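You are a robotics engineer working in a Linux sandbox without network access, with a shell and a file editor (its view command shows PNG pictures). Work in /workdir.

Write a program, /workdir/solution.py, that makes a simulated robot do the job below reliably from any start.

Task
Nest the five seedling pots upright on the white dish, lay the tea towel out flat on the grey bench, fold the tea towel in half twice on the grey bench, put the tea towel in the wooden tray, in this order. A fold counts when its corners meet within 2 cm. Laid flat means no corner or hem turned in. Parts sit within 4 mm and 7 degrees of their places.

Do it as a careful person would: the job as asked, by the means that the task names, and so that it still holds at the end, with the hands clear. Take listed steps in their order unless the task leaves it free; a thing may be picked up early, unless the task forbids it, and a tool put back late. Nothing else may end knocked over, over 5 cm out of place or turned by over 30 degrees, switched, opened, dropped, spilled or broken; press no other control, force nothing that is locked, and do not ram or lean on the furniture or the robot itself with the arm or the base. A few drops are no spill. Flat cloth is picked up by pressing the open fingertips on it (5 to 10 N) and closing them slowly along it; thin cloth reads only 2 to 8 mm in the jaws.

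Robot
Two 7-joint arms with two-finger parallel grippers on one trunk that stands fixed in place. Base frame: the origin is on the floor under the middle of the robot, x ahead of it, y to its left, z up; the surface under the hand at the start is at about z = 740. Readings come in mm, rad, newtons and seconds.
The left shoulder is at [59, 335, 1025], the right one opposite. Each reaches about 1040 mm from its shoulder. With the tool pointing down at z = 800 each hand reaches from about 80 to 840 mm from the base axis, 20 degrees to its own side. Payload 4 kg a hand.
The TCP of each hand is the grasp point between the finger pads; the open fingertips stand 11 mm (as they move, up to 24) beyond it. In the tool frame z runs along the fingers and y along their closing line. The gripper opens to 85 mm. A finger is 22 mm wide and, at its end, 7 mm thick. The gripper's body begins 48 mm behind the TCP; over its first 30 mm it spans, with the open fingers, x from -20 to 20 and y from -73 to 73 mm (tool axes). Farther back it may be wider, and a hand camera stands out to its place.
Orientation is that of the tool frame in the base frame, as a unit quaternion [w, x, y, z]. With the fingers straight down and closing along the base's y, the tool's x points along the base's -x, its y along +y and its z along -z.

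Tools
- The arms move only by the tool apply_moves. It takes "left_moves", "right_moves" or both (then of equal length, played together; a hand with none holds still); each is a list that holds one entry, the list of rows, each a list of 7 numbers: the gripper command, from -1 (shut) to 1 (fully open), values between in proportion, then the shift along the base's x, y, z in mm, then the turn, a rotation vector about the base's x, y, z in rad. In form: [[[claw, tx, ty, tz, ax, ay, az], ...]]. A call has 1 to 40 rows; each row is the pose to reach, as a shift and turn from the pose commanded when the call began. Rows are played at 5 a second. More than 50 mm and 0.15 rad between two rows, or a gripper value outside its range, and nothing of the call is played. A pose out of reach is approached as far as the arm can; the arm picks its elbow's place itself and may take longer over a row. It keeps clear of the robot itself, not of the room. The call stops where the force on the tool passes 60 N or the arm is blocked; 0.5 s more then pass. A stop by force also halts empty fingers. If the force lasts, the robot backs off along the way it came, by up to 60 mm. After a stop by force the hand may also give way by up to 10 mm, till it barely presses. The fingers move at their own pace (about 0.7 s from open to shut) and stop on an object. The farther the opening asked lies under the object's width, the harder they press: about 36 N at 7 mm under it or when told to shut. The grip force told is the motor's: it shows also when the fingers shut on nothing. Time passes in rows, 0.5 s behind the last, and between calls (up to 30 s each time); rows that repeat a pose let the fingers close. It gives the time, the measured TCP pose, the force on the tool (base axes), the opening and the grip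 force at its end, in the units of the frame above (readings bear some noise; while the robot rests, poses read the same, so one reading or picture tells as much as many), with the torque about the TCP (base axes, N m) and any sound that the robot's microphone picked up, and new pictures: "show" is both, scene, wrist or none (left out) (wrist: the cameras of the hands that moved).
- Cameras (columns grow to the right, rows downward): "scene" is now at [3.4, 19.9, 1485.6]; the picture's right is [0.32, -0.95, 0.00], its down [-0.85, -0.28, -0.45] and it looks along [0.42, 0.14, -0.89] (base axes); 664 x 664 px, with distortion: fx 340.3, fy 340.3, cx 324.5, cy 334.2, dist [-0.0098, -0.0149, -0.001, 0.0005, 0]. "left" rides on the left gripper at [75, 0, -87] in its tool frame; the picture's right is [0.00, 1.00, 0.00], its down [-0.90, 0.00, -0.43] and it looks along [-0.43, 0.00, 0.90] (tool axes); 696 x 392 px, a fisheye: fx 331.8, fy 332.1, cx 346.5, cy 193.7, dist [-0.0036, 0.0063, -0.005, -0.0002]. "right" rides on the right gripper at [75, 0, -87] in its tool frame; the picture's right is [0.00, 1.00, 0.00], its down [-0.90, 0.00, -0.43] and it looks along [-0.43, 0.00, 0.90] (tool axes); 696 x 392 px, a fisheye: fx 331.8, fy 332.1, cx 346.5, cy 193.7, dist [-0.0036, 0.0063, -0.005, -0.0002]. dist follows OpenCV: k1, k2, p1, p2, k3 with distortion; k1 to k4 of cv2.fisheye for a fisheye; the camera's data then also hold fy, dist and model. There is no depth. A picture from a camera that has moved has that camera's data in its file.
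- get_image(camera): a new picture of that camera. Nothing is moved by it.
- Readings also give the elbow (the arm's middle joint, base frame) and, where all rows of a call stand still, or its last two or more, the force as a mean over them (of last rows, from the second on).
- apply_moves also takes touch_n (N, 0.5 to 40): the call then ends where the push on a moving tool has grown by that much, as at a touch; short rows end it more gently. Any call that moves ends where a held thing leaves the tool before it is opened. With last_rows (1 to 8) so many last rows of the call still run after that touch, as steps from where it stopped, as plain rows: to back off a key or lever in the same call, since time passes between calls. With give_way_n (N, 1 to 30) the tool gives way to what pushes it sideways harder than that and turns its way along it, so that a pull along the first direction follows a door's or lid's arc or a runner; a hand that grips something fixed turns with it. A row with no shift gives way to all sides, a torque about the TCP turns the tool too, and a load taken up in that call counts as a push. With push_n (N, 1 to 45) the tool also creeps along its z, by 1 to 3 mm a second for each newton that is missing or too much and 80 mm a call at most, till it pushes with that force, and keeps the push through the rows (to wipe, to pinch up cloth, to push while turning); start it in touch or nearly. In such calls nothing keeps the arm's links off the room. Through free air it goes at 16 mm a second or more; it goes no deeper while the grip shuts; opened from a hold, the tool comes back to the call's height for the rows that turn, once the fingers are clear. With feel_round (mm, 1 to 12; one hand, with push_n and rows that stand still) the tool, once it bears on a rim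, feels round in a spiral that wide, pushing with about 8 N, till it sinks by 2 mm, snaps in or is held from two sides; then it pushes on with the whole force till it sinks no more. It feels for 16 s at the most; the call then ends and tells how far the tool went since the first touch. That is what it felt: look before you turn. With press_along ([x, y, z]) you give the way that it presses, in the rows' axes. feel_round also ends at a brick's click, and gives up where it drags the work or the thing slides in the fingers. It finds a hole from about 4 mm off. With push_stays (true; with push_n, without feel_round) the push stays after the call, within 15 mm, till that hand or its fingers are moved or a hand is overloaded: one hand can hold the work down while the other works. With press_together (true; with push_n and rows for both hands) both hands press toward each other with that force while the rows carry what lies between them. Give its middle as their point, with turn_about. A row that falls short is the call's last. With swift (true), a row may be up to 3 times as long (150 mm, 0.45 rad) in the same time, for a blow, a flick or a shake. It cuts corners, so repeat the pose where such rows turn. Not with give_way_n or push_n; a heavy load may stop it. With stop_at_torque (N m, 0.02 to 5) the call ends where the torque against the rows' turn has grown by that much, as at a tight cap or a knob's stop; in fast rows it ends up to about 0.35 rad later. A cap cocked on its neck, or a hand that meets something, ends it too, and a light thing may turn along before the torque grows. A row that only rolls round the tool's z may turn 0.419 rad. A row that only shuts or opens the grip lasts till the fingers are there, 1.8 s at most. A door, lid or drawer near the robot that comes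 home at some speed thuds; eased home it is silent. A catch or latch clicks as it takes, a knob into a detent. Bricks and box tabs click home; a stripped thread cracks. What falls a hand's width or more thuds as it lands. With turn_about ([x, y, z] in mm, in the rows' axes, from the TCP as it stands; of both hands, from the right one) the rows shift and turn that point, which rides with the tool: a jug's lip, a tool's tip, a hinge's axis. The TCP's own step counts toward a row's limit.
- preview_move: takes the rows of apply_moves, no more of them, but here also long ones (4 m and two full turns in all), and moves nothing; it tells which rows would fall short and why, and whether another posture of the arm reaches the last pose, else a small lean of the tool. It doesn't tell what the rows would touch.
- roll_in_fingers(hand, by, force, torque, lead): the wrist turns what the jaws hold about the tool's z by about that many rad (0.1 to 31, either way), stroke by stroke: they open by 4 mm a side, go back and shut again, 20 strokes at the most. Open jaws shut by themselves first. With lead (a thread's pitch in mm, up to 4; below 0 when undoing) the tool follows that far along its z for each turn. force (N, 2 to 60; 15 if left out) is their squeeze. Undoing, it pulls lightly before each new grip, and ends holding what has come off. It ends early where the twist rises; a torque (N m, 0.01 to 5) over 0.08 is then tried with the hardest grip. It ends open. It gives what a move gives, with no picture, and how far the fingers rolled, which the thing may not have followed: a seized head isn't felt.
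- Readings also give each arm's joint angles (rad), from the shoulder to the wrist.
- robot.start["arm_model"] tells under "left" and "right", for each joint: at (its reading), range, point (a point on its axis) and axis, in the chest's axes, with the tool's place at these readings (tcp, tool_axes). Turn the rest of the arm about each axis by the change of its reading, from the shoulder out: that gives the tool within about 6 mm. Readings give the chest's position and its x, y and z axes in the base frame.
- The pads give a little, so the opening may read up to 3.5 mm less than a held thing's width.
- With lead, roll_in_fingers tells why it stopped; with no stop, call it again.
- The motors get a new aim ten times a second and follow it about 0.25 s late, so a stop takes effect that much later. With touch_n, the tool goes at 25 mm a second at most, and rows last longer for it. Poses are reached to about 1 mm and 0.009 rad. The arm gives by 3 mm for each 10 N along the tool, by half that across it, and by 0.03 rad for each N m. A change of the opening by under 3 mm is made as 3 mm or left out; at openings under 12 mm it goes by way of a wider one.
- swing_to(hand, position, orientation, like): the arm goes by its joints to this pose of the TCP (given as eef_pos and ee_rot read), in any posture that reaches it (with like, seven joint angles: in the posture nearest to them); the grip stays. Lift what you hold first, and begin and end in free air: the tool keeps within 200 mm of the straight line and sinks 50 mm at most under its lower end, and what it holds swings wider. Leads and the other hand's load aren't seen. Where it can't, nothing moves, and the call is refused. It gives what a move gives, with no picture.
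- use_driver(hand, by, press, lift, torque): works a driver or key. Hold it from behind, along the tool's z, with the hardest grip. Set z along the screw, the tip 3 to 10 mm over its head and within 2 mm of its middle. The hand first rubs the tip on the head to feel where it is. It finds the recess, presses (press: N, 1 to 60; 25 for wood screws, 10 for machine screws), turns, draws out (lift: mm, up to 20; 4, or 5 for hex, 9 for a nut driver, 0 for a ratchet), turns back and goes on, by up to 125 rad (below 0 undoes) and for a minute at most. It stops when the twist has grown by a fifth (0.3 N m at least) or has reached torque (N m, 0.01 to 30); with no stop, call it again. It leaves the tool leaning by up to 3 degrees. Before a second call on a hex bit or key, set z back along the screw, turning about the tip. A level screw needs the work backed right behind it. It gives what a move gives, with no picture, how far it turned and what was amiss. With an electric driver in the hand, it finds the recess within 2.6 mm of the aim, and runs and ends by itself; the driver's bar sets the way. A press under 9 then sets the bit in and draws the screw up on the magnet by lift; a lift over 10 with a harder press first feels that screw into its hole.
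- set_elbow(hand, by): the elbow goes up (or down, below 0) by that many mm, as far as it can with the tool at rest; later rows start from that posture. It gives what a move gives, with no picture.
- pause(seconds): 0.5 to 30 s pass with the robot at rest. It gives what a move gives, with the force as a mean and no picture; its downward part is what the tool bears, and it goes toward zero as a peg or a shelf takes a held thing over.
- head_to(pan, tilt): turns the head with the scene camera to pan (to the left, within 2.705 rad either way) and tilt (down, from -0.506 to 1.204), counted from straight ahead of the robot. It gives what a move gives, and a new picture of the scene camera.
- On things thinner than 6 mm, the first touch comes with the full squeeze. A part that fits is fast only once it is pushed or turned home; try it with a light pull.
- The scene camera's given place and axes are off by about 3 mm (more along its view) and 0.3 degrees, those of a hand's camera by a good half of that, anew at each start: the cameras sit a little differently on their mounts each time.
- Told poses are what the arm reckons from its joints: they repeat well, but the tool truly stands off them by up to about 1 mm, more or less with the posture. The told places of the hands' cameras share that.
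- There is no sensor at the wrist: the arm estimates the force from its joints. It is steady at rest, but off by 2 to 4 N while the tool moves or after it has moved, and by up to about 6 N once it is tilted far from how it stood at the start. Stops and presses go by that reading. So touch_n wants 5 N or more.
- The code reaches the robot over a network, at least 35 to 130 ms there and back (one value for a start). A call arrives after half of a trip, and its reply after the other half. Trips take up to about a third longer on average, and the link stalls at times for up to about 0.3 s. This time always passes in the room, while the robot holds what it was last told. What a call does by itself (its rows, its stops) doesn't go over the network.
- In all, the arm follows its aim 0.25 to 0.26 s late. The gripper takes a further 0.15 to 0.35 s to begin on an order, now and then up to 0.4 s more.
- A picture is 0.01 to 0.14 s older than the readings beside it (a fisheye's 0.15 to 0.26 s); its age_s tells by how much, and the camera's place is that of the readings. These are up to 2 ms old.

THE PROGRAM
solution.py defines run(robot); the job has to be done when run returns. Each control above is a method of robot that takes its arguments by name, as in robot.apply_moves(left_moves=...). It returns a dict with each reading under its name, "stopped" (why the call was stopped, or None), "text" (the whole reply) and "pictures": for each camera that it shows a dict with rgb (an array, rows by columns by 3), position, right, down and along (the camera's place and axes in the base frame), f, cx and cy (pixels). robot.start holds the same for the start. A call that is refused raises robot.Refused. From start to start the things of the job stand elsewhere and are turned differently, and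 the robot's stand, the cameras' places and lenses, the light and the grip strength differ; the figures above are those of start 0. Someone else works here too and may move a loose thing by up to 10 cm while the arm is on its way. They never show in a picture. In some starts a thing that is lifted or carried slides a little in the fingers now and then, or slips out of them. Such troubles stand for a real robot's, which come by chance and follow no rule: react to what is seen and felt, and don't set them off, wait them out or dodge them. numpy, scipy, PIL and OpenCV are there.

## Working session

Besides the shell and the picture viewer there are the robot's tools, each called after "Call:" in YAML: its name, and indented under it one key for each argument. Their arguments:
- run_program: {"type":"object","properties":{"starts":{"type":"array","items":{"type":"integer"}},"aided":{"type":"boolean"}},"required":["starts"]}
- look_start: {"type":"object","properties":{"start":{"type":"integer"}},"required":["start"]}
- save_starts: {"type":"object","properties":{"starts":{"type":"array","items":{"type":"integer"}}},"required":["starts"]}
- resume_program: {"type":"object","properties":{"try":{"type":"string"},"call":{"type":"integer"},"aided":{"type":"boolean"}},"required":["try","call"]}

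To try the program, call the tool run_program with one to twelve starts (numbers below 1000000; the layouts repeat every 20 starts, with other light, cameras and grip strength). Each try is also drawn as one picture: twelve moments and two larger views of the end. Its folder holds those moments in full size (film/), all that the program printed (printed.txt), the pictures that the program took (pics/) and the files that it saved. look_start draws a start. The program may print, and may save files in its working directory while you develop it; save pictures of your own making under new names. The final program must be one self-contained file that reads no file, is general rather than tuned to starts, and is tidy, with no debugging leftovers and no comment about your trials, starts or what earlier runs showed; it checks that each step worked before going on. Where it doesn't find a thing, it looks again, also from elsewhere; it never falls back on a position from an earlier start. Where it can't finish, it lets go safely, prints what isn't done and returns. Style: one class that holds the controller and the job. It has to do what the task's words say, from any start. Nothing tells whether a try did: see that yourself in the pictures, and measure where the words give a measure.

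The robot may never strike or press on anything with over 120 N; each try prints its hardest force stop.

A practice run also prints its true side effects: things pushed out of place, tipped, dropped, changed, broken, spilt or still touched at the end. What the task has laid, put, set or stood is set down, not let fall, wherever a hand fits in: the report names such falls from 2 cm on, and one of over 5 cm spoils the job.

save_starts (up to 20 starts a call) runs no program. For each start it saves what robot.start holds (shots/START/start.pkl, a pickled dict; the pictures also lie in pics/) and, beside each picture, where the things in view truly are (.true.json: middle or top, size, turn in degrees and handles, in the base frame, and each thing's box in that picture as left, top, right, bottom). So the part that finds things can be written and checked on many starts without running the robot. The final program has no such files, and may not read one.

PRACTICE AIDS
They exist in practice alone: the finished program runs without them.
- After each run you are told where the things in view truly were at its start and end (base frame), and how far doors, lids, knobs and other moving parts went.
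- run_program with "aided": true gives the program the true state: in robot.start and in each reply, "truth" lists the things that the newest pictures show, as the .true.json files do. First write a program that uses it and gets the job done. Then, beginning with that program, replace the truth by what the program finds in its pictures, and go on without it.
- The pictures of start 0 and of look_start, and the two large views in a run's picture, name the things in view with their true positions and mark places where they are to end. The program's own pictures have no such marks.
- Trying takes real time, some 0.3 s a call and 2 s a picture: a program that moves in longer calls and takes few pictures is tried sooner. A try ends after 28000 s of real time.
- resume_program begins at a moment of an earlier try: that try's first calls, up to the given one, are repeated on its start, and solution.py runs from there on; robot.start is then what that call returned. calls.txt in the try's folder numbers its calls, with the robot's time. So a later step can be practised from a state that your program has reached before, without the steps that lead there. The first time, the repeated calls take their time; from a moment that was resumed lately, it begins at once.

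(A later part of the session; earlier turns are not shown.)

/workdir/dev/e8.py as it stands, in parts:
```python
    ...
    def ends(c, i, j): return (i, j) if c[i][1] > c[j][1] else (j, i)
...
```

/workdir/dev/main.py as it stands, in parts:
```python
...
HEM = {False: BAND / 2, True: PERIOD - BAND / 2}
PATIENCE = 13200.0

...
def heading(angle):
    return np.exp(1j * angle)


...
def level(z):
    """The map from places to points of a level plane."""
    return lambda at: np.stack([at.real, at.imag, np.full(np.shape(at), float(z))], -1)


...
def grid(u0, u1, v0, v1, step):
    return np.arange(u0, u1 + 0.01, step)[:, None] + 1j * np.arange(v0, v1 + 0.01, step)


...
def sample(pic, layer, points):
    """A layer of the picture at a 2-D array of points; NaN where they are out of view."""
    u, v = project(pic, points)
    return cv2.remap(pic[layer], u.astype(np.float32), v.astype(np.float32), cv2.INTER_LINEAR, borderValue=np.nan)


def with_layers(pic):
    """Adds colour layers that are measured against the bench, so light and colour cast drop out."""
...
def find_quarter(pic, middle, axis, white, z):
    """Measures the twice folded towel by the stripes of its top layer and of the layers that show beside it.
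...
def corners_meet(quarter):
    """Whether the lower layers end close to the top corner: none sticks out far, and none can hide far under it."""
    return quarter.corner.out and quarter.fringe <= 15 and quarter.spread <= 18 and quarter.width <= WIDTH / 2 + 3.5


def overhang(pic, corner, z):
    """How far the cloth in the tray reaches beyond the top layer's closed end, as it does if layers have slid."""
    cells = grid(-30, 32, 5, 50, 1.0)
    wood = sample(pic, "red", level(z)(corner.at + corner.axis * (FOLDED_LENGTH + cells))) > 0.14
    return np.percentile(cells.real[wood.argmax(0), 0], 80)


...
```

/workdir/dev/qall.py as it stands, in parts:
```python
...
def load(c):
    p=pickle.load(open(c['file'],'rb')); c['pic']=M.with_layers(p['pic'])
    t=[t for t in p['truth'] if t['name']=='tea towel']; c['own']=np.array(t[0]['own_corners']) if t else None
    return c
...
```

Call:
run_program:
  starts: [240,241,242,243,244,245,246,247,248,249,250,251]
  aided: false

```text
start 240: the program ran to its end; ended at 4347 s after 2308 calls; force stops 0; side effects: none; picture: runs/033_start240/film.png
truly, at the start (base frame, mm): white dish middle [507.0, 508.0, 746.0], turned -81.0 degrees; seedling pot middle [267.0, 610.0, 768.0], turned -66.0 degrees; seedling pot middle [284.0, 511.0, 768.0], turned -86.0 degrees; seedling pot middle [355.0, 600.0, 768.0], turned -85.0 degrees; seedling pot middle [400.0, 497.0, 768.0], turned -69.0 degrees; seedling pot middle [490.0, 595.0, 768.0], turned -90.0 degrees; tea towel middle [448.0, 157.0, 766.0], its own corners [[466.0, 305.0, 741.0], [388.0, 157.0, 743.0], [527.0, 68.0, 741.0], [435.0, 153.0, 816.0]], 20% lying open; grey bench top [580.0, 180.0, 740.0], turned 90.0 degrees; linen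 tray top [392.0, -193.0, 746.0], turned -81.0 degrees; wooden tray middle [392.0, -193.0, 755.0], turned -81.0 degrees
truly, at the end (base frame, mm): white dish middle [507.0, 508.0, 746.0], turned -81.0 degrees; seedling pot middle [507.0, 508.0, 844.0], turned -65.0 degrees; seedling pot middle [506.0, 508.0, 826.0], turned -86.0 degrees; seedling pot middle [507.0, 508.0, 808.0], turned -85.0 degrees; seedling pot middle [508.0, 508.0, 790.0], turned -69.0 degrees; seedling pot middle [507.0, 508.0, 772.0], turned -90.0 degrees; tea towel middle [498.0, 224.0, 761.0], its own corners [[464.0, 216.0, 741.0], [641.0, 187.0, 746.0], [369.0, 203.0, 741.0], [523.0, 230.0, 741.0]], 18% lying open; grey bench top [580.0, 180.0, 740.0], turned 90.0 degrees; linen tray top [392.0, -193.0, 746.0], turned -81.0 degrees
Starting the towel again: the towel's top layer is out of shape
Starting the towel again: the towel does not hang open
Starting the towel again: the corners of the second fold are not seen to meet
Starting the towel again: a pose is out of reach
Starting the towel again: the corners of the second fold are not seen to meet
Starting the towel again: the corners of the second fold are not seen to meet
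Starting the towel again: a corner of the towel does not show
Starting the towel again: the towel does not lie flat
Starting the towel again: the towel does not hang open
Starting the towel again: the towel's lowest corner could not be taken
Starting the towel again: the corners of the second fold are not seen to meet
Starting the towel again: the towel slipped out
Starting the towel again: a pose is out of reach
Starting the towel again: the towel slipped out
Starting the towel again: the towel does not lie flat
Starting the towel again: the time has run out
Not done: laying out, folding and stowing the towel; the last check of the pots (the time has run out)

start 241: the program ran to its end; ended at 3999 s after 2123 calls; force stops 0; side effects: none; picture: runs/033_start241/film.png
truly, at the start (base frame, mm): white dish middle [506.0, 419.0, 746.0], turned -80.0 degrees; seedling pot middle [268.0, 535.0, 768.0], turned -103.0 degrees; seedling pot middle [279.0, 438.0, 768.0], turned -97.0 degrees; seedling pot middle [387.0, 573.0, 768.0], turned -80.0 degrees; seedling pot middle [391.0, 477.0, 768.0], turned -77.0 degrees; seedling pot middle [492.0, 543.0, 768.0], turned -118.0 degrees; tea towel middle [448.0, 107.0, 766.0], its own corners [[466.0, 255.0, 741.0], [388.0, 106.0, 743.0], [527.0, 17.0, 741.0], [435.0, 102.0, 816.0]], 20% lying open; grey bench top [580.0, 130.0, 740.0], turned 90.0 degrees; linen tray top [488.0, -188.0, 746.0], turned -71.0 degrees; wooden tray middle [488.0, -188.0, 755.0], turned -71.0 degrees
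truly, at the end (base frame, mm): white dish middle [506.0, 419.0, 746.0], turned -80.0 degrees; seedling pot middle [506.0, 419.0, 844.0], turned -103.0 degrees; seedling pot middle [506.0, 420.0, 826.0], turned -92.0 degrees; seedling pot middle [507.0, 419.0, 808.0], turned -79.0 degrees; seedling pot middle [507.0, 419.0, 790.0], turned -77.0 degrees; seedling pot middle [506.0, 420.0, 772.0], turned -118.0 degrees; tea towel middle [484.0, -167.0, 750.0], its own corners [[568.0, -49.0, 765.0], [548.0, -50.0, 751.0], [557.0, -47.0, 751.0], [562.0, -50.0, 747.0]], 26% lying open; grey bench top [580.0, 130.0, 740.0], turned 90.0 degrees; linen tray top [488.0, -188.0, 746.0], turned -71.0 degrees
Starting the towel again: the towel's top layer is out of shape
Starting the towel again: the towel does not lie flat
Starting the towel again: the corners of the second fold are not seen to meet
Starting the towel again: the towel slipped out
Starting the towel again: the corners do not meet in the tray
Starting the towel again: the towel does not lie flat
Starting the towel again: the towel slipped out
Starting the towel again: the corners of the second fold are not seen to meet
Starting the towel again: the towel slipped out
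Starting the towel again: the towel does not lie flat
Starting the towel again: the towel slipped out
Starting the towel again: the towel slipped out

start 242: the program ran to its end; ended at 4316 s after 2247 calls; force stops 0; side effects: none; picture: runs/033_start242/film.png
truly, at the start (base frame, mm): white dish middle [516.0, 462.0, 746.0], turned -72.0 degrees; seedling pot middle [278.0, 589.0, 768.0], turned -87.0 degrees; seedling pot middle [291.0, 503.0, 768.0], turned -110.0 degrees; seedling pot middle [407.0, 607.0, 768.0], turned -84.0 degrees; seedling pot middle [382.0, 470.0, 768.0], turned -76.0 degrees; seedling pot middle [490.0, 595.0, 768.0], turned -90.0 degrees; tea towel middle [448.0, 157.0, 766.0], its own corners [[466.0, 305.0, 741.0], [388.0, 157.0, 743.0], [527.0, 68.0, 741.0], [435.0, 153.0, 816.0]], 20% lying open; grey bench top [580.0, 180.0, 740.0], turned 90.0 degrees; linen tray top [477.0, -170.0, 746.0], turned -72.0 degrees; wooden tray middle [477.0, -170.0, 755.0], turned -72.0 degrees
truly, at the end (base frame, mm): white dish middle [516.0, 462.0, 746.0], turned -71.0 degrees; seedling pot middle [516.0, 462.0, 844.0], turned -87.0 degrees; seedling pot middle [515.0, 462.0, 826.0], turned -109.0 degrees; seedling pot middle [516.0, 462.0, 808.0], turned -83.0 degrees; seedling pot middle [517.0, 462.0, 790.0], turned -77.0 degrees; seedling pot middle [517.0, 463.0, 772.0], turned -90.0 degrees; tea towel middle [488.0, 191.0, 762.0], its own corners [[369.0, 242.0, 743.0], [376.0, 224.0, 741.0], [461.0, 198.0, 741.0], [466.0, 254.0, 741.0]], 18% lying open; grey bench top [580.0, 180.0, 740.0], turned 90.0 degrees; linen tray top [477.0, -170.0, 746.0], turned -72.0 degrees
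Starting the towel again: the towel's far hem does not show
Starting the towel again: the towel does not lie flat
Starting the towel again: the towel does not hang open
Starting the towel again: the towel does not hang open
Starting the towel again: the corners of the second fold are not seen to meet
Starting the towel again: the corners of the second fold are not seen to meet
Starting the towel again: the corners of the second fold are not seen to meet
Starting the towel again: the towel does not lie flat
Starting the towel again: the corners of the second fold are not seen to meet
Starting the towel again: the towel does not hang open
Starting the towel again: the towel does not lie flat
Starting the towel again: the corners of the second fold are not seen to meet
Starting the towel again: the corners of the second fold are not seen to meet
Starting the towel again: the towel does not hang open
Starting the towel again: the towel does not hang open
Not done: laying out, folding and stowing the towel; the last check of the pots (the time has run out)

start 243: the program ran to its end; ended at 1152 s after 607 calls; force stops 0; side effects: none; picture: runs/033_start243/film.png
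truly, at the start (base frame, mm): white dish middle [514.0, 488.0, 746.0], turned -100.0 degrees; seedling pot middle [300.0, 631.0, 768.0], turned -81.0 degrees; seedling pot middle [278.0, 513.0, 768.0], turned -97.0 degrees; seedling pot middle [401.0, 613.0, 768.0], turned -110.0 degrees; seedling pot middle [380.0, 501.0, 768.0], turned -79.0 degrees; seedling pot middle [483.0, 583.0, 768.0], turned -88.0 degrees; tea towel middle [448.0, 157.0, 766.0], its own corners [[466.0, 305.0, 741.0], [388.0, 157.0, 743.0], [527.0, 68.0, 741.0], [435.0, 153.0, 816.0]], 20% lying open; grey bench top [580.0, 180.0, 740.0], turned 90.0 degrees; linen tray top [470.0, -206.0, 746.0], turned -68.0 degrees; wooden tray middle [470.0, -206.0, 755.0], turned -68.0 degrees
truly, at the end (base frame, mm): white dish middle [514.0, 488.0, 746.0], turned -100.0 degrees; seedling pot middle [515.0, 487.0, 844.0], turned -80.0 degrees; seedling pot middle [514.0, 487.0, 826.0], turned -97.0 degrees; seedling pot middle [515.0, 488.0, 808.0], turned -110.0 degrees; seedling pot middle [516.0, 488.0, 790.0], turned -78.0 degrees; seedling pot middle [515.0, 488.0, 772.0], turned -89.0 degrees; tea towel middle [473.0, -206.0, 751.0], its own corners [[559.0, -91.0, 751.0], [563.0, -94.0, 751.0], [553.0, -92.0, 760.0], [551.0, -95.0, 751.0]], 25% lying open; grey bench top [580.0, 180.0, 740.0], turned 90.0 degrees; linen tray top [470.0, -206.0, 746.0], turned -68.0 degrees; wooden tray middle [470.0, -206.0, 755.0], turned -68.0 degrees
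Starting the towel again: the towel does not hang open
Starting the towel again: a pose is out of reach
Starting the towel again: the towel does not lie flat

start 244: the program ran to its end; ended at 1785 s after 917 calls; force stops 0; side effects: none; picture: runs/033_start244/film.png
truly, at the start (base frame, mm): white dish middle [510.0, 474.0, 746.0], turned -116.0 degrees; seedling pot middle [275.0, 618.0, 768.0], turned -79.0 degrees; seedling pot middle [281.0, 508.0, 768.0], turned -96.0 degrees; seedling pot middle [380.0, 598.0, 768.0], turned -64.0 degrees; seedling pot middle [407.0, 503.0, 768.0], turned -88.0 degrees; seedling pot middle [480.0, 590.0, 768.0], turned -127.0 degrees; tea towel middle [448.0, 157.0, 766.0], its own corners [[466.0, 305.0, 741.0], [388.0, 157.0, 743.0], [527.0, 68.0, 741.0], [435.0, 153.0, 816.0]], 20% lying open; grey bench top [580.0, 180.0, 740.0], turned 90.0 degrees; linen tray top [414.0, -221.0, 746.0], turned -112.0 degrees; wooden tray middle [414.0, -221.0, 755.0], turned -112.0 degrees
truly, at the end (base frame, mm): white dish middle [510.0, 474.0, 746.0], turned -116.0 degrees; seedling pot middle [510.0, 475.0, 844.0], turned -79.0 degrees; seedling pot middle [511.0, 475.0, 826.0], turned -96.0 degrees; seedling pot middle [511.0, 475.0, 808.0], turned -64.0 degrees; seedling pot middle [511.0, 475.0, 772.0], turned -88.0 degrees; seedling pot middle [512.0, 475.0, 790.0], turned -127.0 degrees; tea towel middle [414.0, -203.0, 752.0], its own corners [[546.0, -155.0, 759.0], [544.0, -171.0, 767.0], [549.0, -156.0, 747.0], [544.0, -155.0, 756.0]], 25% lying open; grey bench top [580.0, 180.0, 740.0], turned 90.0 degrees; linen tray top [413.0, -221.0, 746.0], turned -112.0 degrees; wooden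 tray middle [413.0, -221.0, 755.0], turned -112.0 degrees
Starting the towel again: the corners of the second fold are not seen to meet
Starting the towel again: the towel slipped out
Starting the towel again: no corner of the towel sticks out
Starting the towel again: the towel slipped out
Starting the towel again: the corners of the second fold are not seen to meet

start 245: the program ran to its end; ended at 877 s after 451 calls; force stops 0; side effects: none; picture: runs/033_start245/film.png
truly, at the start (base frame, mm): white dish middle [511.0, 482.0, 746.0], turned -87.0 degrees; seedling pot middle [256.0, 610.0, 768.0], turned -114.0 degrees; seedling pot middle [295.0, 487.0, 768.0], turned -73.0 degrees; seedling pot middle [370.0, 604.0, 768.0], turned -112.0 degrees; seedling pot middle [393.0, 500.0, 768.0], turned -87.0 degrees; seedling pot middle [485.0, 598.0, 768.0], turned -94.0 degrees; tea towel middle [448.0, 157.0, 766.0], its own corners [[466.0, 305.0, 741.0], [388.0, 157.0, 743.0], [527.0, 68.0, 741.0], [435.0, 153.0, 816.0]], 20% lying open; grey bench top [580.0, 180.0, 740.0], turned 90.0 degrees; linen tray top [456.0, -225.0, 746.0], turned -89.0 degrees; wooden tray middle [456.0, -225.0, 755.0], turned -89.0 degrees
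truly, at the end (base frame, mm): white dish middle [511.0, 482.0, 746.0], turned -87.0 degrees; seedling pot middle [511.0, 481.0, 844.0], turned -113.0 degrees; seedling pot middle [512.0, 481.0, 826.0], turned -79.0 degrees; seedling pot middle [513.0, 481.0, 808.0], turned -107.0 degrees; seedling pot middle [513.0, 481.0, 790.0], turned -88.0 degrees; seedling pot middle [513.0, 480.0, 772.0], turned -94.0 degrees; tea towel middle [457.0, -226.0, 751.0], its own corners [[574.0, -150.0, 749.0], [572.0, -153.0, 747.0], [581.0, -149.0, 750.0], [582.0, -150.0, 749.0]], 25% lying open; grey bench top [580.0, 180.0, 740.0], turned 90.0 degrees; linen tray top [456.0, -225.0, 746.0], turned -89.0 degrees; wooden tray middle [456.0, -225.0, 755.0], turned -89.0 degrees
Starting the towel again: no corner of the towel sticks out

start 246: the program ran to its end; ended at 548 s after 291 calls; force stops 0; side effects: none; picture: runs/033_start246/film.png
truly, at the start (base frame, mm): white dish middle [504.0, 479.0, 746.0], turned -76.0 degrees; seedling pot middle [276.0, 593.0, 768.0], turned -97.0 degrees; seedling pot middle [276.0, 488.0, 768.0], turned -93.0 degrees; seedling pot middle [380.0, 594.0, 768.0], turned -93.0 degrees; seedling pot middle [404.0, 513.0, 768.0], turned -90.0 degrees; seedling pot middle [494.0, 600.0, 768.0], turned -94.0 degrees; tea towel middle [448.0, 157.0, 766.0], its own corners [[466.0, 305.0, 741.0], [388.0, 157.0, 743.0], [527.0, 68.0, 741.0], [435.0, 153.0, 816.0]], 20% lying open; grey bench top [580.0, 180.0, 740.0], turned 90.0 degrees; linen tray top [482.0, -148.0, 746.0], turned -79.0 degrees; wooden tray middle [482.0, -148.0, 755.0], turned -79.0 degrees
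truly, at the end (base frame, mm): white dish middle [504.0, 479.0, 746.0], turned -76.0 degrees; seedling pot middle [504.0, 480.0, 844.0], turned -97.0 degrees; seedling pot middle [505.0, 480.0, 826.0], turned -93.0 degrees; seedling pot middle [505.0, 480.0, 808.0], turned -93.0 degrees; seedling pot middle [505.0, 480.0, 772.0], turned -90.0 degrees; seedling pot middle [505.0, 480.0, 790.0], turned -94.0 degrees; tea towel middle [485.0, -153.0, 752.0], its own corners [[601.0, -50.0, 749.0], [591.0, -43.0, 747.0], [561.0, -47.0, 748.0], [559.0, -46.0, 747.0]], 27% lying open; grey bench top [580.0, 180.0, 740.0], turned 90.0 degrees; linen tray top [482.0, -148.0, 746.0], turned -79.0 degrees

start 247: the program ran to its end; ended at 573 s after 321 calls; force stops 0; side effects: none; picture: runs/033_start247/film.png
truly, at the start (base frame, mm): white dish middle [509.0, 481.0, 746.0], turned -85.0 degrees; seedling pot middle [257.0, 577.0, 768.0], turned -90.0 degrees; seedling pot middle [290.0, 500.0, 768.0], turned -90.0 degrees; seedling pot middle [375.0, 605.0, 768.0], turned -96.0 degrees; seedling pot middle [413.0, 481.0, 768.0], turned -95.0 degrees; seedling pot middle [491.0, 579.0, 768.0], turned -89.0 degrees; tea towel middle [448.0, 157.0, 766.0], its own corners [[466.0, 305.0, 741.0], [388.0, 156.0, 743.0], [527.0, 67.0, 741.0], [435.0, 152.0, 816.0]], 20% lying open; grey bench top [580.0, 180.0, 740.0], turned 90.0 degrees; linen tray top [382.0, -178.0, 746.0], turned -98.0 degrees; wooden tray middle [382.0, -178.0, 755.0], turned -98.0 degrees; yellow t-shirt middle [808.0, 74.0, 772.0], its own corners (two of the hem, then the upper outer ends) [[729.0, 70.0, 741.0], [801.0, 78.0, 741.0], [857.0, -24.0, 741.0],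 [753.0, 151.0, 741.0]], the middle of its top edge [892.0, 52.0, 745.0], 20% lying open
truly, at the end (base frame, mm): white dish middle [509.0, 481.0, 746.0], turned -85.0 degrees; seedling pot middle [509.0, 482.0, 844.0], turned -90.0 degrees; seedling pot middle [509.0, 481.0, 826.0], turned -90.0 degrees; seedling pot middle [509.0, 481.0, 808.0], turned -95.0 degrees; seedling pot middle [510.0, 482.0, 790.0], turned -95.0 degrees; seedling pot middle [510.0, 482.0, 772.0], turned -89.0 degrees; tea towel middle [389.0, -152.0, 750.0], its own corners [[509.0, -84.0, 752.0], [509.0, -95.0, 761.0], [526.0, -87.0, 747.0], [521.0, -87.0, 749.0]], 26% lying open; grey bench top [580.0, 180.0, 740.0], turned 90.0 degrees; linen tray top [382.0, -178.0, 746.0], turned -98.0 degrees

start 248: the program ran to its end; ended at 4156 s after 2113 calls; force stops 0; side effects: none; picture: runs/033_start248/film.png
truly, at the start (base frame, mm): white dish middle [498.0, 548.0, 746.0], turned -69.0 degrees; seedling pot middle [263.0, 690.0, 768.0], turned -88.0 degrees; seedling pot middle [290.0, 597.0, 768.0], turned -92.0 degrees; seedling pot middle [373.0, 691.0, 768.0], turned -118.0 degrees; seedling pot middle [388.0, 593.0, 768.0], turned -86.0 degrees; seedling pot middle [487.0, 679.0, 768.0], turned -88.0 degrees; tea towel middle [448.0, 257.0, 766.0], its own corners [[466.0, 405.0, 741.0], [388.0, 256.0, 743.0], [527.0, 167.0, 741.0], [435.0, 252.0, 816.0]], 20% lying open; grey bench top [580.0, 280.0, 740.0], turned 90.0 degrees; linen tray top [422.0, -31.0, 746.0], turned -75.0 degrees; wooden tray middle [422.0, -31.0, 755.0], turned -75.0 degrees
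truly, at the end (base frame, mm): white dish middle [498.0, 548.0, 746.0], turned -69.0 degrees; seedling pot middle [497.0, 549.0, 844.0], turned -88.0 degrees; seedling pot middle [498.0, 549.0, 826.0], turned -92.0 degrees; seedling pot middle [499.0, 549.0, 808.0], turned -118.0 degrees; seedling pot middle [499.0, 548.0, 772.0], turned -86.0 degrees; seedling pot middle [500.0, 549.0, 790.0], turned -88.0 degrees; tea towel middle [478.0, 341.0, 769.0], its own corners [[543.0, 343.0, 741.0], [351.0, 319.0, 741.0], [469.0, 283.0, 772.0], [511.0, 343.0, 741.0]], 16% lying open; grey bench top [580.0, 280.0, 740.0], turned 90.0 degrees; linen tray top [423.0, -34.0, 746.0], turned -74.0 degrees
Starting the towel again: the corners do not meet in the tray
Starting the towel again: the towel does not hang open
Starting the towel again: the towel does not lie flat
Starting the towel again: the corners of the second fold are not seen to meet
Starting the towel again: the towel does not lie flat
Starting the towel again: the first fold is not in the middle
Starting the towel again: the towel's far hem does not show
Starting the towel again: the first fold is not in the middle
Starting the towel again: the towel does not lie flat
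Starting the towel again: the towel does not lie flat
Starting the towel again: a corner of the towel does not show
Starting the towel again: the towel does not lie flat
Starting the towel again: the towel slipped out
Starting the towel again: the time has run out
Not done: laying out, folding and stowing the towel; the last check of the pots (the time has run out)

start 249: the program ran to its end; ended at 1182 s after 596 calls; force stops 0; side effects: none; picture: runs/033_start249/film.png
truly, at the start (base frame, mm): white dish middle [508.0, 472.0, 746.0], turned -96.0 degrees; seedling pot middle [273.0, 582.0, 768.0], turned -109.0 degrees; seedling pot middle [290.0, 500.0, 768.0], turned -90.0 degrees; seedling pot middle [376.0, 601.0, 768.0], turned -86.0 degrees; seedling pot middle [377.0, 475.0, 768.0], turned -80.0 degrees; seedling pot middle [480.0, 598.0, 768.0], turned -95.0 degrees; tea towel middle [448.0, 157.0, 766.0], its own corners [[466.0, 305.0, 741.0], [388.0, 156.0, 743.0], [527.0, 67.0, 741.0], [435.0, 152.0, 816.0]], 20% lying open; grey bench top [580.0, 180.0, 740.0], turned 90.0 degrees; linen tray top [414.0, -227.0, 746.0], turned -103.0 degrees; wooden tray middle [414.0, -227.0, 755.0], turned -103.0 degrees
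truly, at the end (base frame, mm): white dish middle [509.0, 472.0, 746.0], turned -96.0 degrees; seedling pot middle [509.0, 472.0, 844.0], turned -109.0 degrees; seedling pot middle [509.0, 472.0, 826.0], turned -90.0 degrees; seedling pot middle [509.0, 472.0, 808.0], turned -85.0 degrees; seedling pot middle [509.0, 472.0, 790.0], turned -80.0 degrees; seedling pot middle [510.0, 472.0, 772.0], turned -95.0 degrees; tea towel middle [407.0, -232.0, 751.0], its own corners [[532.0, -165.0, 753.0], [532.0, -172.0, 758.0], [542.0, -178.0, 747.0], [538.0, -177.0, 751.0]], 25% lying open; grey bench top [580.0, 180.0, 740.0], turned 90.0 degrees; linen tray top [414.0, -227.0, 746.0], turned -103.0 degrees; wooden tray middle [414.0, -227.0, 755.0], turned -103.0 degrees
Starting the towel again: the corners of the second fold are not seen to meet
Starting the towel again: the corners of the second fold are not seen to meet

start 250: the program ran to its end; ended at 3655 s after 1955 calls; force stops 0; side effects: none; picture: runs/033_start250/film.png
truly, at the start (base frame, mm): white dish middle [512.0, 497.0, 746.0], turned -107.0 degrees; seedling pot middle [298.0, 580.0, 768.0], turned -74.0 degrees; seedling pot middle [281.0, 494.0, 768.0], turned -89.0 degrees; seedling pot middle [401.0, 599.0, 768.0], turned -96.0 degrees; seedling pot middle [391.0, 511.0, 768.0], turned -80.0 degrees; seedling pot middle [490.0, 595.0, 768.0], turned -90.0 degrees; tea towel middle [448.0, 157.0, 766.0], its own corners [[466.0, 305.0, 741.0], [388.0, 156.0, 743.0], [527.0, 67.0, 741.0], [435.0, 152.0, 816.0]], 20% lying open; grey bench top [580.0, 180.0, 740.0], turned 90.0 degrees; linen tray top [406.0, -212.0, 746.0], turned -87.0 degrees; wooden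 tray middle [406.0, -212.0, 755.0], turned -87.0 degrees
truly, at the end (base frame, mm): white dish middle [512.0, 497.0, 746.0], turned -107.0 degrees; seedling pot middle [512.0, 497.0, 826.0], turned -75.0 degrees; seedling pot middle [512.0, 498.0, 844.0], turned -89.0 degrees; seedling pot middle [513.0, 498.0, 808.0], turned -97.0 degrees; seedling pot middle [513.0, 497.0, 790.0], turned -80.0 degrees; seedling pot middle [514.0, 497.0, 772.0], turned -90.0 degrees; tea towel middle [414.0, -213.0, 751.0], its own corners [[542.0, -144.0, 747.0], [532.0, -145.0, 755.0], [536.0, -140.0, 760.0], [531.0, -144.0, 763.0]], 24% lying open; grey bench top [580.0, 180.0, 740.0], turned 90.0 degrees; linen tray top [406.0, -212.0, 746.0], turned -87.0 degrees; wooden tray middle [406.0, -212.0, 755.0], turned -87.0 degrees
Starting the towel again: the corners of the second fold are not seen to meet
Starting the towel again: the towel slipped out
Starting the towel again: the towel slipped out
Starting the towel again: the corners of the second fold are not seen to meet
Starting the towel again: the towel does not lie flat
Starting the towel again: the towel does not hang open
Starting the towel again: the corners of the second fold are not seen to meet
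Starting the towel again: the towel's top layer is out of shape
Starting the towel again: the corners do not meet in the tray
Starting the towel again: no corner of the towel sticks out
Starting the towel again: the towel does not hang open
Starting the towel again: the towel does not lie flat

start 251: the program ran to its end; ended at 4096 s after 2123 calls; force stops 1, the hardest at 60 N; side effects: none; picture: runs/033_start251/film.png
truly, at the start (base frame, mm): white dish middle [511.0, 464.0, 746.0], turned -113.0 degrees; seedling pot middle [295.0, 610.0, 768.0], turned -65.0 degrees; seedling pot middle [288.0, 516.0, 768.0], turned -103.0 degrees; seedling pot middle [414.0, 623.0, 768.0], turned -96.0 degrees; seedling pot middle [381.0, 491.0, 768.0], turned -104.0 degrees; seedling pot middle [490.0, 595.0, 768.0], turned -90.0 degrees; tea towel middle [448.0, 157.0, 766.0], its own corners [[466.0, 305.0, 741.0], [388.0, 156.0, 743.0], [527.0, 67.0, 741.0], [435.0, 152.0, 816.0]], 20% lying open; grey bench top [580.0, 180.0, 740.0], turned 90.0 degrees; linen tray top [454.0, -158.0, 746.0], turned -114.0 degrees; wooden tray middle [454.0, -158.0, 755.0], turned -114.0 degrees
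truly, at the end (base frame, mm): white dish middle [511.0, 464.0, 746.0], turned -113.0 degrees; seedling pot middle [513.0, 464.0, 844.0], turned -64.0 degrees; seedling pot middle [512.0, 463.0, 826.0], turned -103.0 degrees; seedling pot middle [512.0, 463.0, 808.0], turned -96.0 degrees; seedling pot middle [512.0, 464.0, 790.0], turned -103.0 degrees; seedling pot middle [512.0, 463.0, 772.0], turned -90.0 degrees; tea towel middle [461.0, -135.0, 750.0], its own corners [[597.0, -101.0, 757.0], [593.0, -118.0, 757.0], [602.0, -103.0, 751.0], [598.0, -102.0, 756.0]], 26% lying open; grey bench top [580.0, 180.0, 740.0], turned 90.0 degrees; linen tray top [454.0, -158.0, 746.0], turned -114.0 degrees
Starting the towel again: the towel does not lie flat
Starting the towel again: the corners of the second fold are not seen to meet
Starting the towel again: the corners of the second fold are not seen to meet
Starting the towel again: the corners of the second fold are not seen to meet
Starting the towel again: stopped in row 6 (left hand): the arm was blocked; the commanded pose is now the measured one
Starting the towel again: a pose is out of reach
Starting the towel again: the towel slipped out
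Starting the towel again: the towel does not lie flat
Starting the towel again: the towel does not lie flat
Starting the towel again: the first fold is not in the middle
Starting the towel again: the towel slipped out
Starting the towel again: the corners do not meet in the tray
Starting the towel again: the towel does not hang open
```

```bash
cd /workdir; python - <<'EOF'
import numpy as np
C={241:[[568,-49,765],[548,-50,751],[557,-47,751],[562,-50,747]],243:[[559,-91,751],[563,-94,751],[553,-92,760],[551,-95,751]],
244:[[546,-155,759],[544,-171,767],[549,-156,747],[544,-155,756]],245:[[574,-150,749],[572,-153,747],[581,-149,750],[582,-150,749]],
246:[[601,-50,749],[591,-43,747],[561,-47,748],[559,-46,747]],247:[[509,-84,752],[509,-95,761],[526,-87,747],[521,-87,749]],
249:[[532,-165,753],[532,-172,758],[542,-178,747],[538,-177,751]],250:[[542,-144,747],[532,-145,755],[536,-140,760],[531,-144,763]],
251:[[597,-101,757],[593,-118,757],[602,-103,751],[598,-102,756]]}
for k,c in C.items():
    c=np.array(c,float); d=c[:,None]-c
    print(k,'from above %.1f'%np.linalg.norm(d[...,:2],axis=2).max(),'3-D %.1f'%np.linalg.norm(d,axis=2).max())
from PIL import Image
import glob
ims=[]
for k in C:
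    f=sorted(glob.glob(f'runs/033_start{k}/pics/*right.png'),key=lambda s:int(s.split('/')[-1].split('_')[0]))[-1]
    ims.append(Image.open(f).convert('RGB'))
W,H=ims[0].size
S=Image.new('RGB',(3*W,3*H))
for i,im in enumerate(ims): S.paste(im,(i%3*W,i//3*H))
S.save('/tmp/ends.png')
EOF
grep -c "slipped out" runs/033_*/printed.txt | tr '\n' ' '; echo; cat runs/033_*/printed.txt | sort | uniq -c | sort -rn
```

```text
241 from above 20.0 3-D 24.4
243 from above 12.0 3-D 13.6
244 from above 16.1 3-D 25.5
245 from above 10.4 3-D 10.6
246 from above 42.2 3-D 42.2
247 from above 18.8 3-D 23.4
249 from above 16.4 3-D 17.5
250 from above 11.0 3-D 19.4
251 from above 17.5 3-D 18.5
runs/033_start240/printed.txt:2 runs/033_start241/printed.txt:5 runs/033_start242/printed.txt:0 runs/033_start243/printed.txt:0 runs/033_start244/printed.txt:2 runs/033_start245/printed.txt:0 runs/033_start246/printed.txt:0 runs/033_start247/printed.txt:0 runs/033_start248/printed.txt:1 runs/033_start249/printed.txt:0 runs/033_start250/printed.txt:2 runs/033_start251/printed.txt:2 
     23 Starting the towel again: the corners of the second fold are not seen to meet
     19 Starting the towel again: the towel does not lie flat
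     14 Starting the towel again: the towel slipped out
     12 Starting the towel again: the towel does not hang open
      4 Starting the towel again: the corners do not meet in the tray
      4 Starting the towel again: a pose is out of reach
      3 Starting the towel again: the towel's top layer is out of shape
      3 Starting the towel again: the first fold is not in the middle
      3 Starting the towel again: no corner of the towel sticks out
      3 Not done: laying out, folding and stowing the towel; the last check of the pots (the time has run out)
      2 Starting the towel again: the towel's far hem does not show
      2 Starting the towel again: the time has run out
      2 Starting the towel again: a corner of the towel does not show
      1 Starting the towel again: the towel's lowest corner could not be taken
      1 Starting the towel again: stopped in row 6 (left hand): the arm was blocked; the commanded pose is now the measured one
```

View /tmp/ends.png

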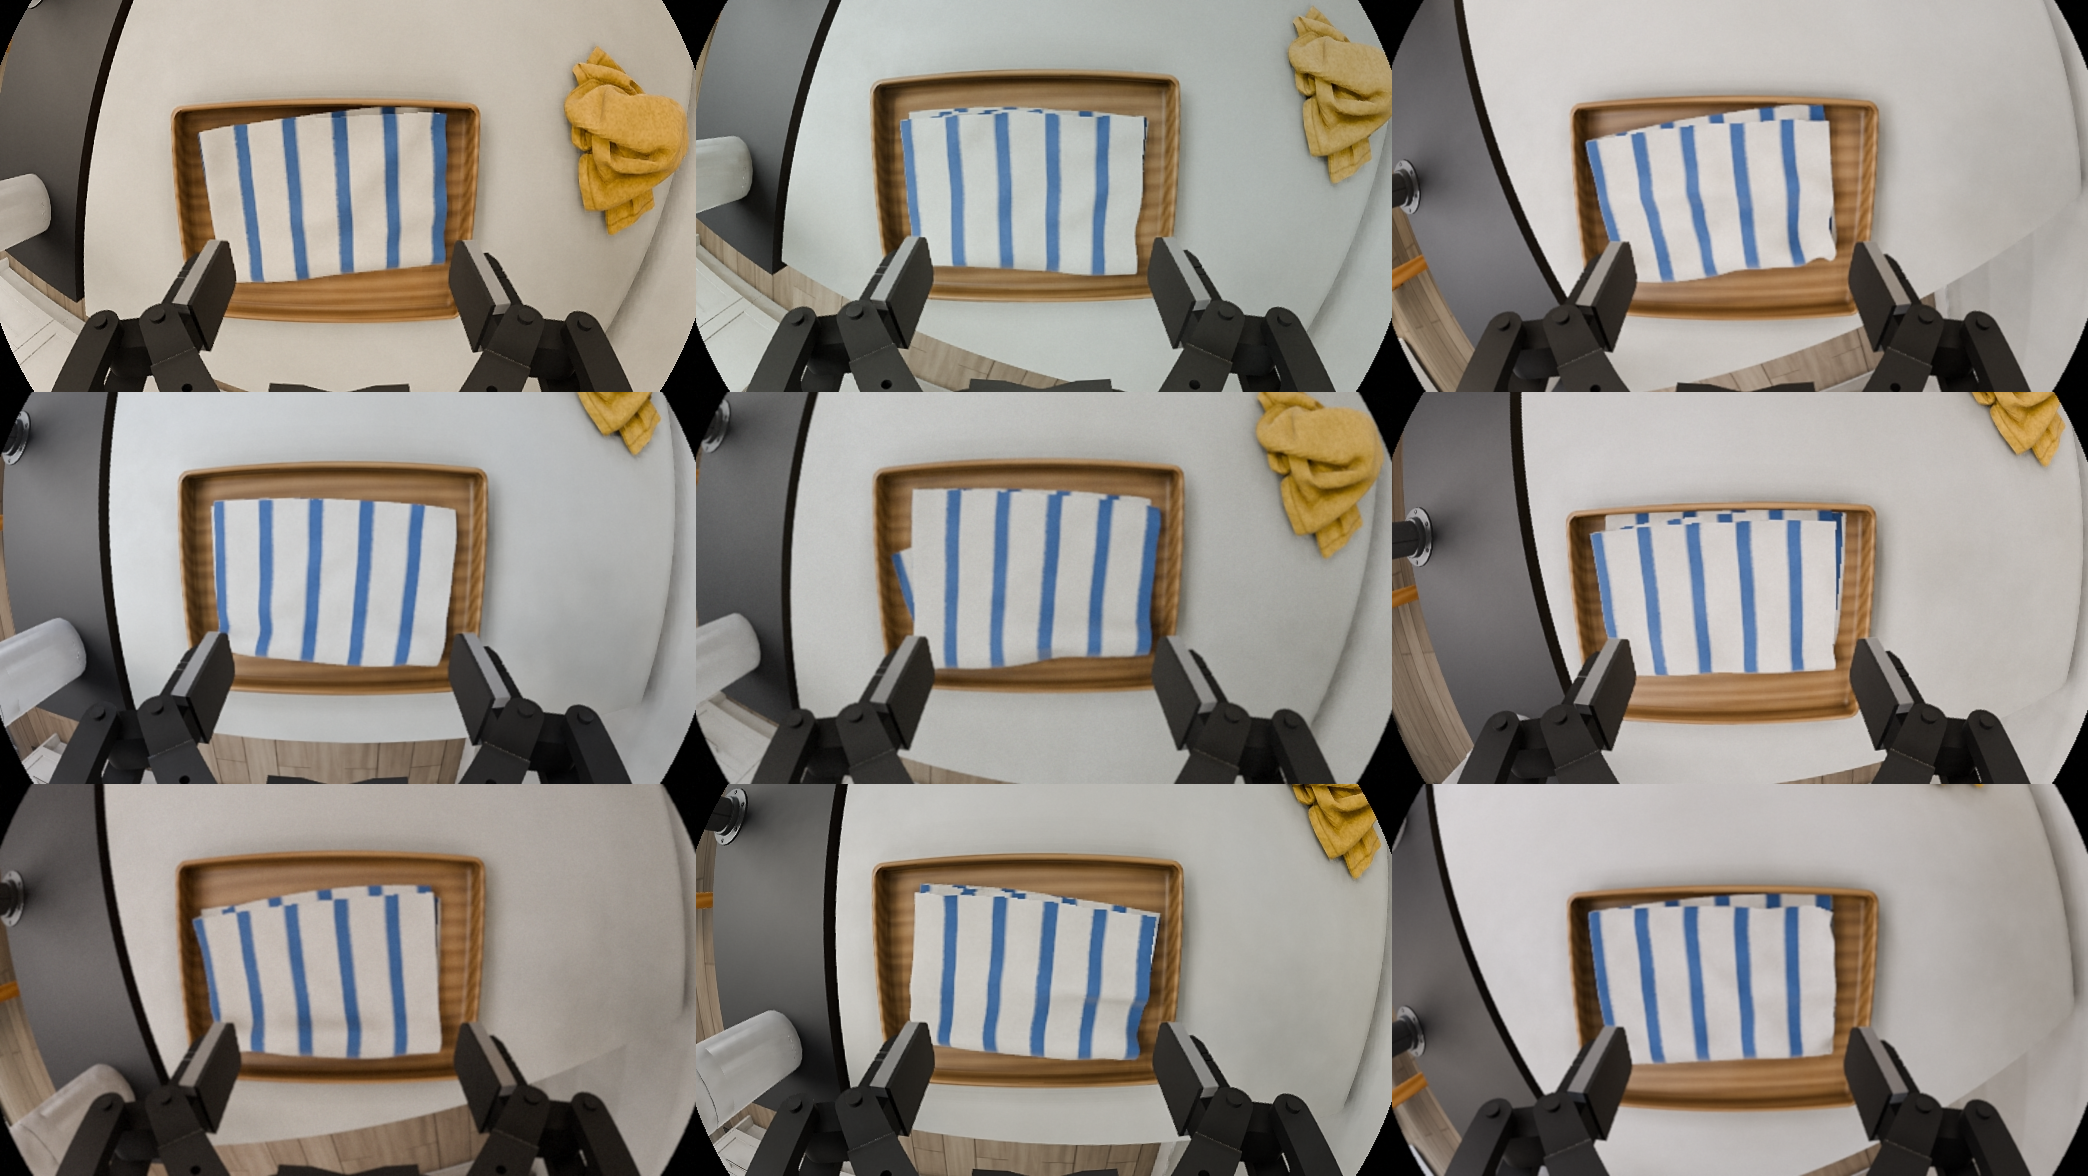

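View /workdir/runs/033_start246/film.png

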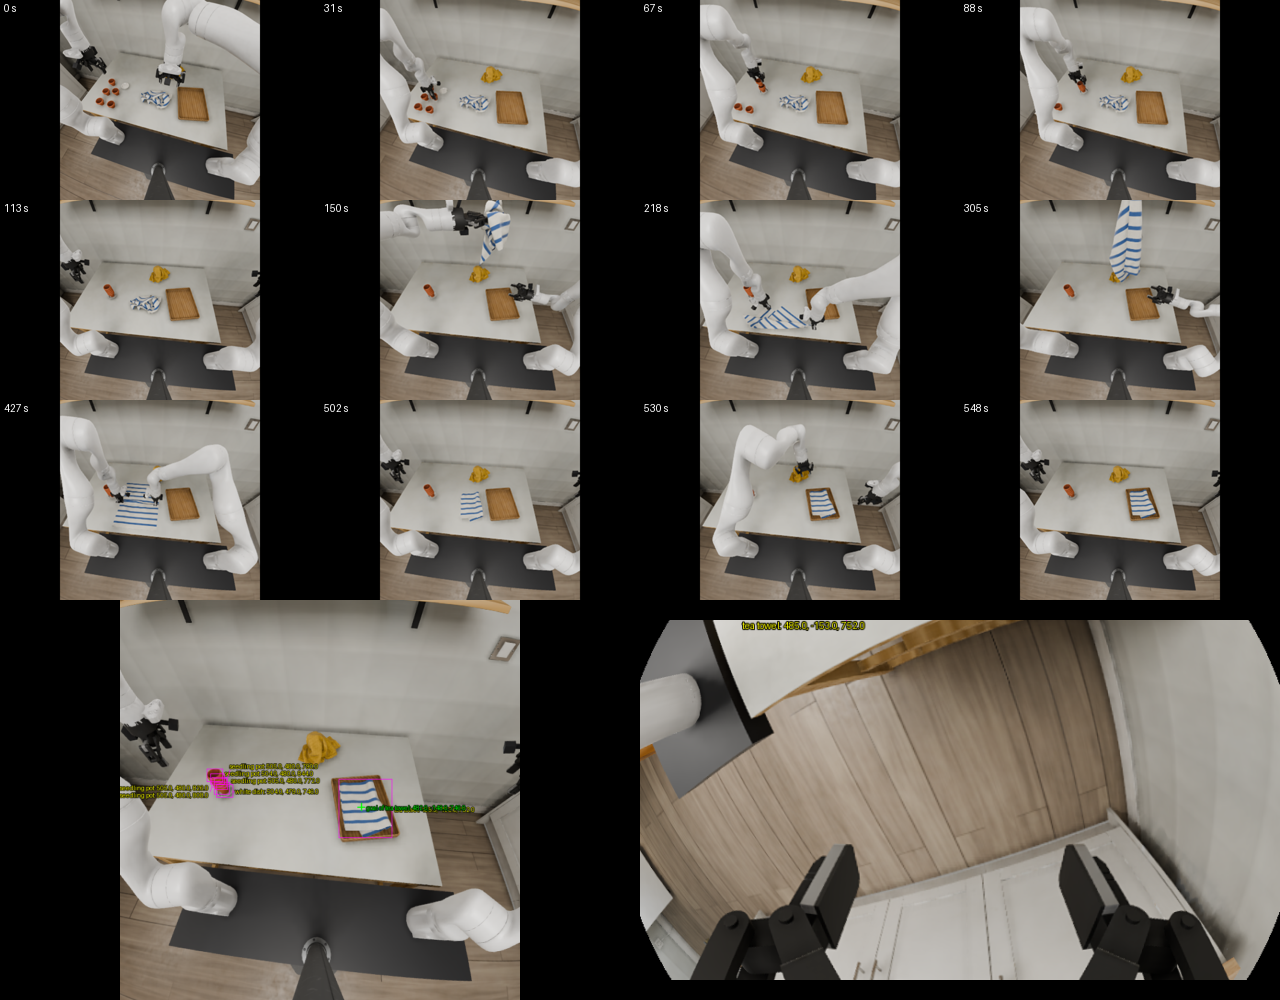

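```bash
cd /workdir; cp solution.py dev/main_run033.py; sed -i 's/^PATIENCE = 13200.0$/PATIENCE = 25000.0/' solution.py; cat > /tmp/chk2.py <<'EOF'
import sys,pickle,glob,json,numpy as np
sys.path.insert(0,'/workdir/dev')
import main as M
from PIL import Image
def over(pic,corner,z,hi,pc):
    cells = M.grid(-30, 32, 5, hi, 1.0)
    wood = M.sample(pic, "red", M.level(z)(corner.at + corner.axis * (M.FOLDED_LENGTH + cells))) > 0.14
    return np.percentile(cells.real[wood.argmax(0), 0], pc)
def show(name,spread,pic,q,z):
    print(name,'true %.0f'%spread,M.corners_meet(q),' '.join('%5.1f'%over(pic,q.corner,z,hi,pc) for hi,pc in ((50,80),(90,80),(110,80))))
T={241:(484-167j,-71,20,False),243:(473-206j,-68,12,True),244:(414-203j,-112,16,True),245:(457-226j,-89,10,True),246:(485-153j,-79,42,False),247:(389-152j,-98,19,True),249:(407-232j,-103,16,True),250:(414-213j,-87,11,False),251:(461-135j,-114,17.5,True)}
for k,(mid,yaw,s,white) in T.items():
    try:
        f=sorted(glob.glob(f'runs/033_start{k}/pics/*right.png'),key=lambda s:int(s.split('/')[-1].split('_')[0]))[-1]
        d=json.load(open(f[:-4]+'.json'))
        pic={a:(np.array(b) if isinstance(b,list) else b) for a,b in d.items()}; pic['rgb']=np.array(Image.open(f).convert('RGB'))
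        pic=M.with_layers(pic)
        show(k,s,pic,M.find_quarter(pic,mid,M.heading(np.radians(yaw+90)),white,757),757)
    except Exception as e: print(k,repr(e)[:100])
R=[r for r in pickle.load(open('/tmp/qset.pkl','rb')) if r['best'] and r['intray']]
for r in sorted(R,key=lambda r:r['spread']):
    pic=M.with_layers(pickle.load(open(r['f'],'rb'))['pic'])
    try: q=M.find_quarter(pic,r['middle'],r['axis'],r['best'][1],r['z'])
    except M.Trouble: continue
    if M.corners_meet(q): show(r['f'][5:18],r['spread'],pic,q,r['z'])
EOF
timeout 90 python /tmp/chk2.py
```

```text
241 true 20 True   7.0   6.0   6.0
243 true 12 True   4.0   3.0   3.0
244 true 16 False   4.0   3.0   3.0
245 true 10 True   6.0   5.0   5.0
246 true 42 True   6.0  24.0  22.0
247 true 19 True   5.0   4.0   4.0
249 true 16 True   2.0   1.0   0.0
250 true 11 True  -1.0  -1.0   0.0
251 true 18 True   5.0   5.0   5.0
031_start219/ true 4 True   4.0   4.0   4.0
031_start210/ true 9 True   5.0   5.0   6.0
025_start113/ true 9 True   0.0   0.0   1.0
031_start213/ true 9 True  -1.0  -2.0  -2.0
031_start214/ true 9 True   8.0   8.0   8.0
026_start134/ true 10 True  -1.0  -2.0  -3.0
032_start227/ true 10 True   4.0   3.0   3.0
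031_start203/ true 11 True   2.0   2.0   1.0
031_start214/ true 11 True   1.0   1.0   1.0
032_start238/ true 11 True   0.0  -1.0  -1.0
031_start208/ true 11 True   6.0   4.0   4.0
032_start228/ true 11 True   3.0   1.0   1.0
032_start236/ true 11 True   6.0   6.0   6.0
026_start134/ true 11 True   0.0   0.0  -1.0
028_start171/ true 13 True   3.0   3.0   2.0
031_start214/ true 13 True   8.0   8.0   7.0
031_start212/ true 14 True   0.0   0.0   0.0
027_start144/ true 14 True   5.0   4.0   4.0
028_start161/ true 15 True   5.0   4.0   4.0
023_start94/s true 16 True   6.0   5.0   5.0
028_start176/ true 16 True  -2.0  -2.0  -1.0
023_start80/s true 16 True   7.0   7.0   6.0
025_start100/ true 16 True   5.0   5.0   4.0
031_start216/ true 16 True   5.0   4.0   4.0
027_start150/ true 17 True   6.0   6.0   6.0
027_start152/ true 18 True   6.0   6.0   6.0
025_start117/ true 18 True   2.0   1.0   0.0
025_start104/ true 18 True   7.0   6.0   6.0
023_start83/s true 18 True   5.0   5.0   4.0
022_start62/s true 19 True   9.0   8.0   8.0
031_start212/ true 20 True   0.0   0.0   0.0
031_start208/ true 20 True   9.0   9.0   9.0
031_start201/ true 20 True   7.0   7.0   6.0
031_start214/ true 20 True   7.0   7.0   6.0
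023_start90/s true 20 True   7.0   6.0   6.0
032_start231/ true 20 True  11.0  10.0   9.0
028_start171/ true 21 True   2.0   2.0   1.0
025_start101/ true 21 True   1.0   1.0   1.0
```

```bash
cd /workdir; sed -i 's/cells = grid(-30, 32, 5, 50, 1.0)/cells = grid(-30, 32, 5, 90, 1.0)/' solution.py; diff dev/main_run033.py solution.py; cp solution.py dev/main.py; timeout 60 python dev/dry.py 1 2>&1 | grep -v " -[0-9]"; python -c "import solution; print(solution.PATIENCE, callable(solution.run))"; grep -nE "open\(|truth|pickle|json" solution.py; rm -rf __pycache__
```

```text
40c40
< PATIENCE = 13200.0
---
> PATIENCE = 25000.0
413c413
<     cells = grid(-30, 32, 5, 50, 1.0)
---
>     cells = grid(-30, 32, 5, 90, 1.0)
1 time 364
25000.0 True
```

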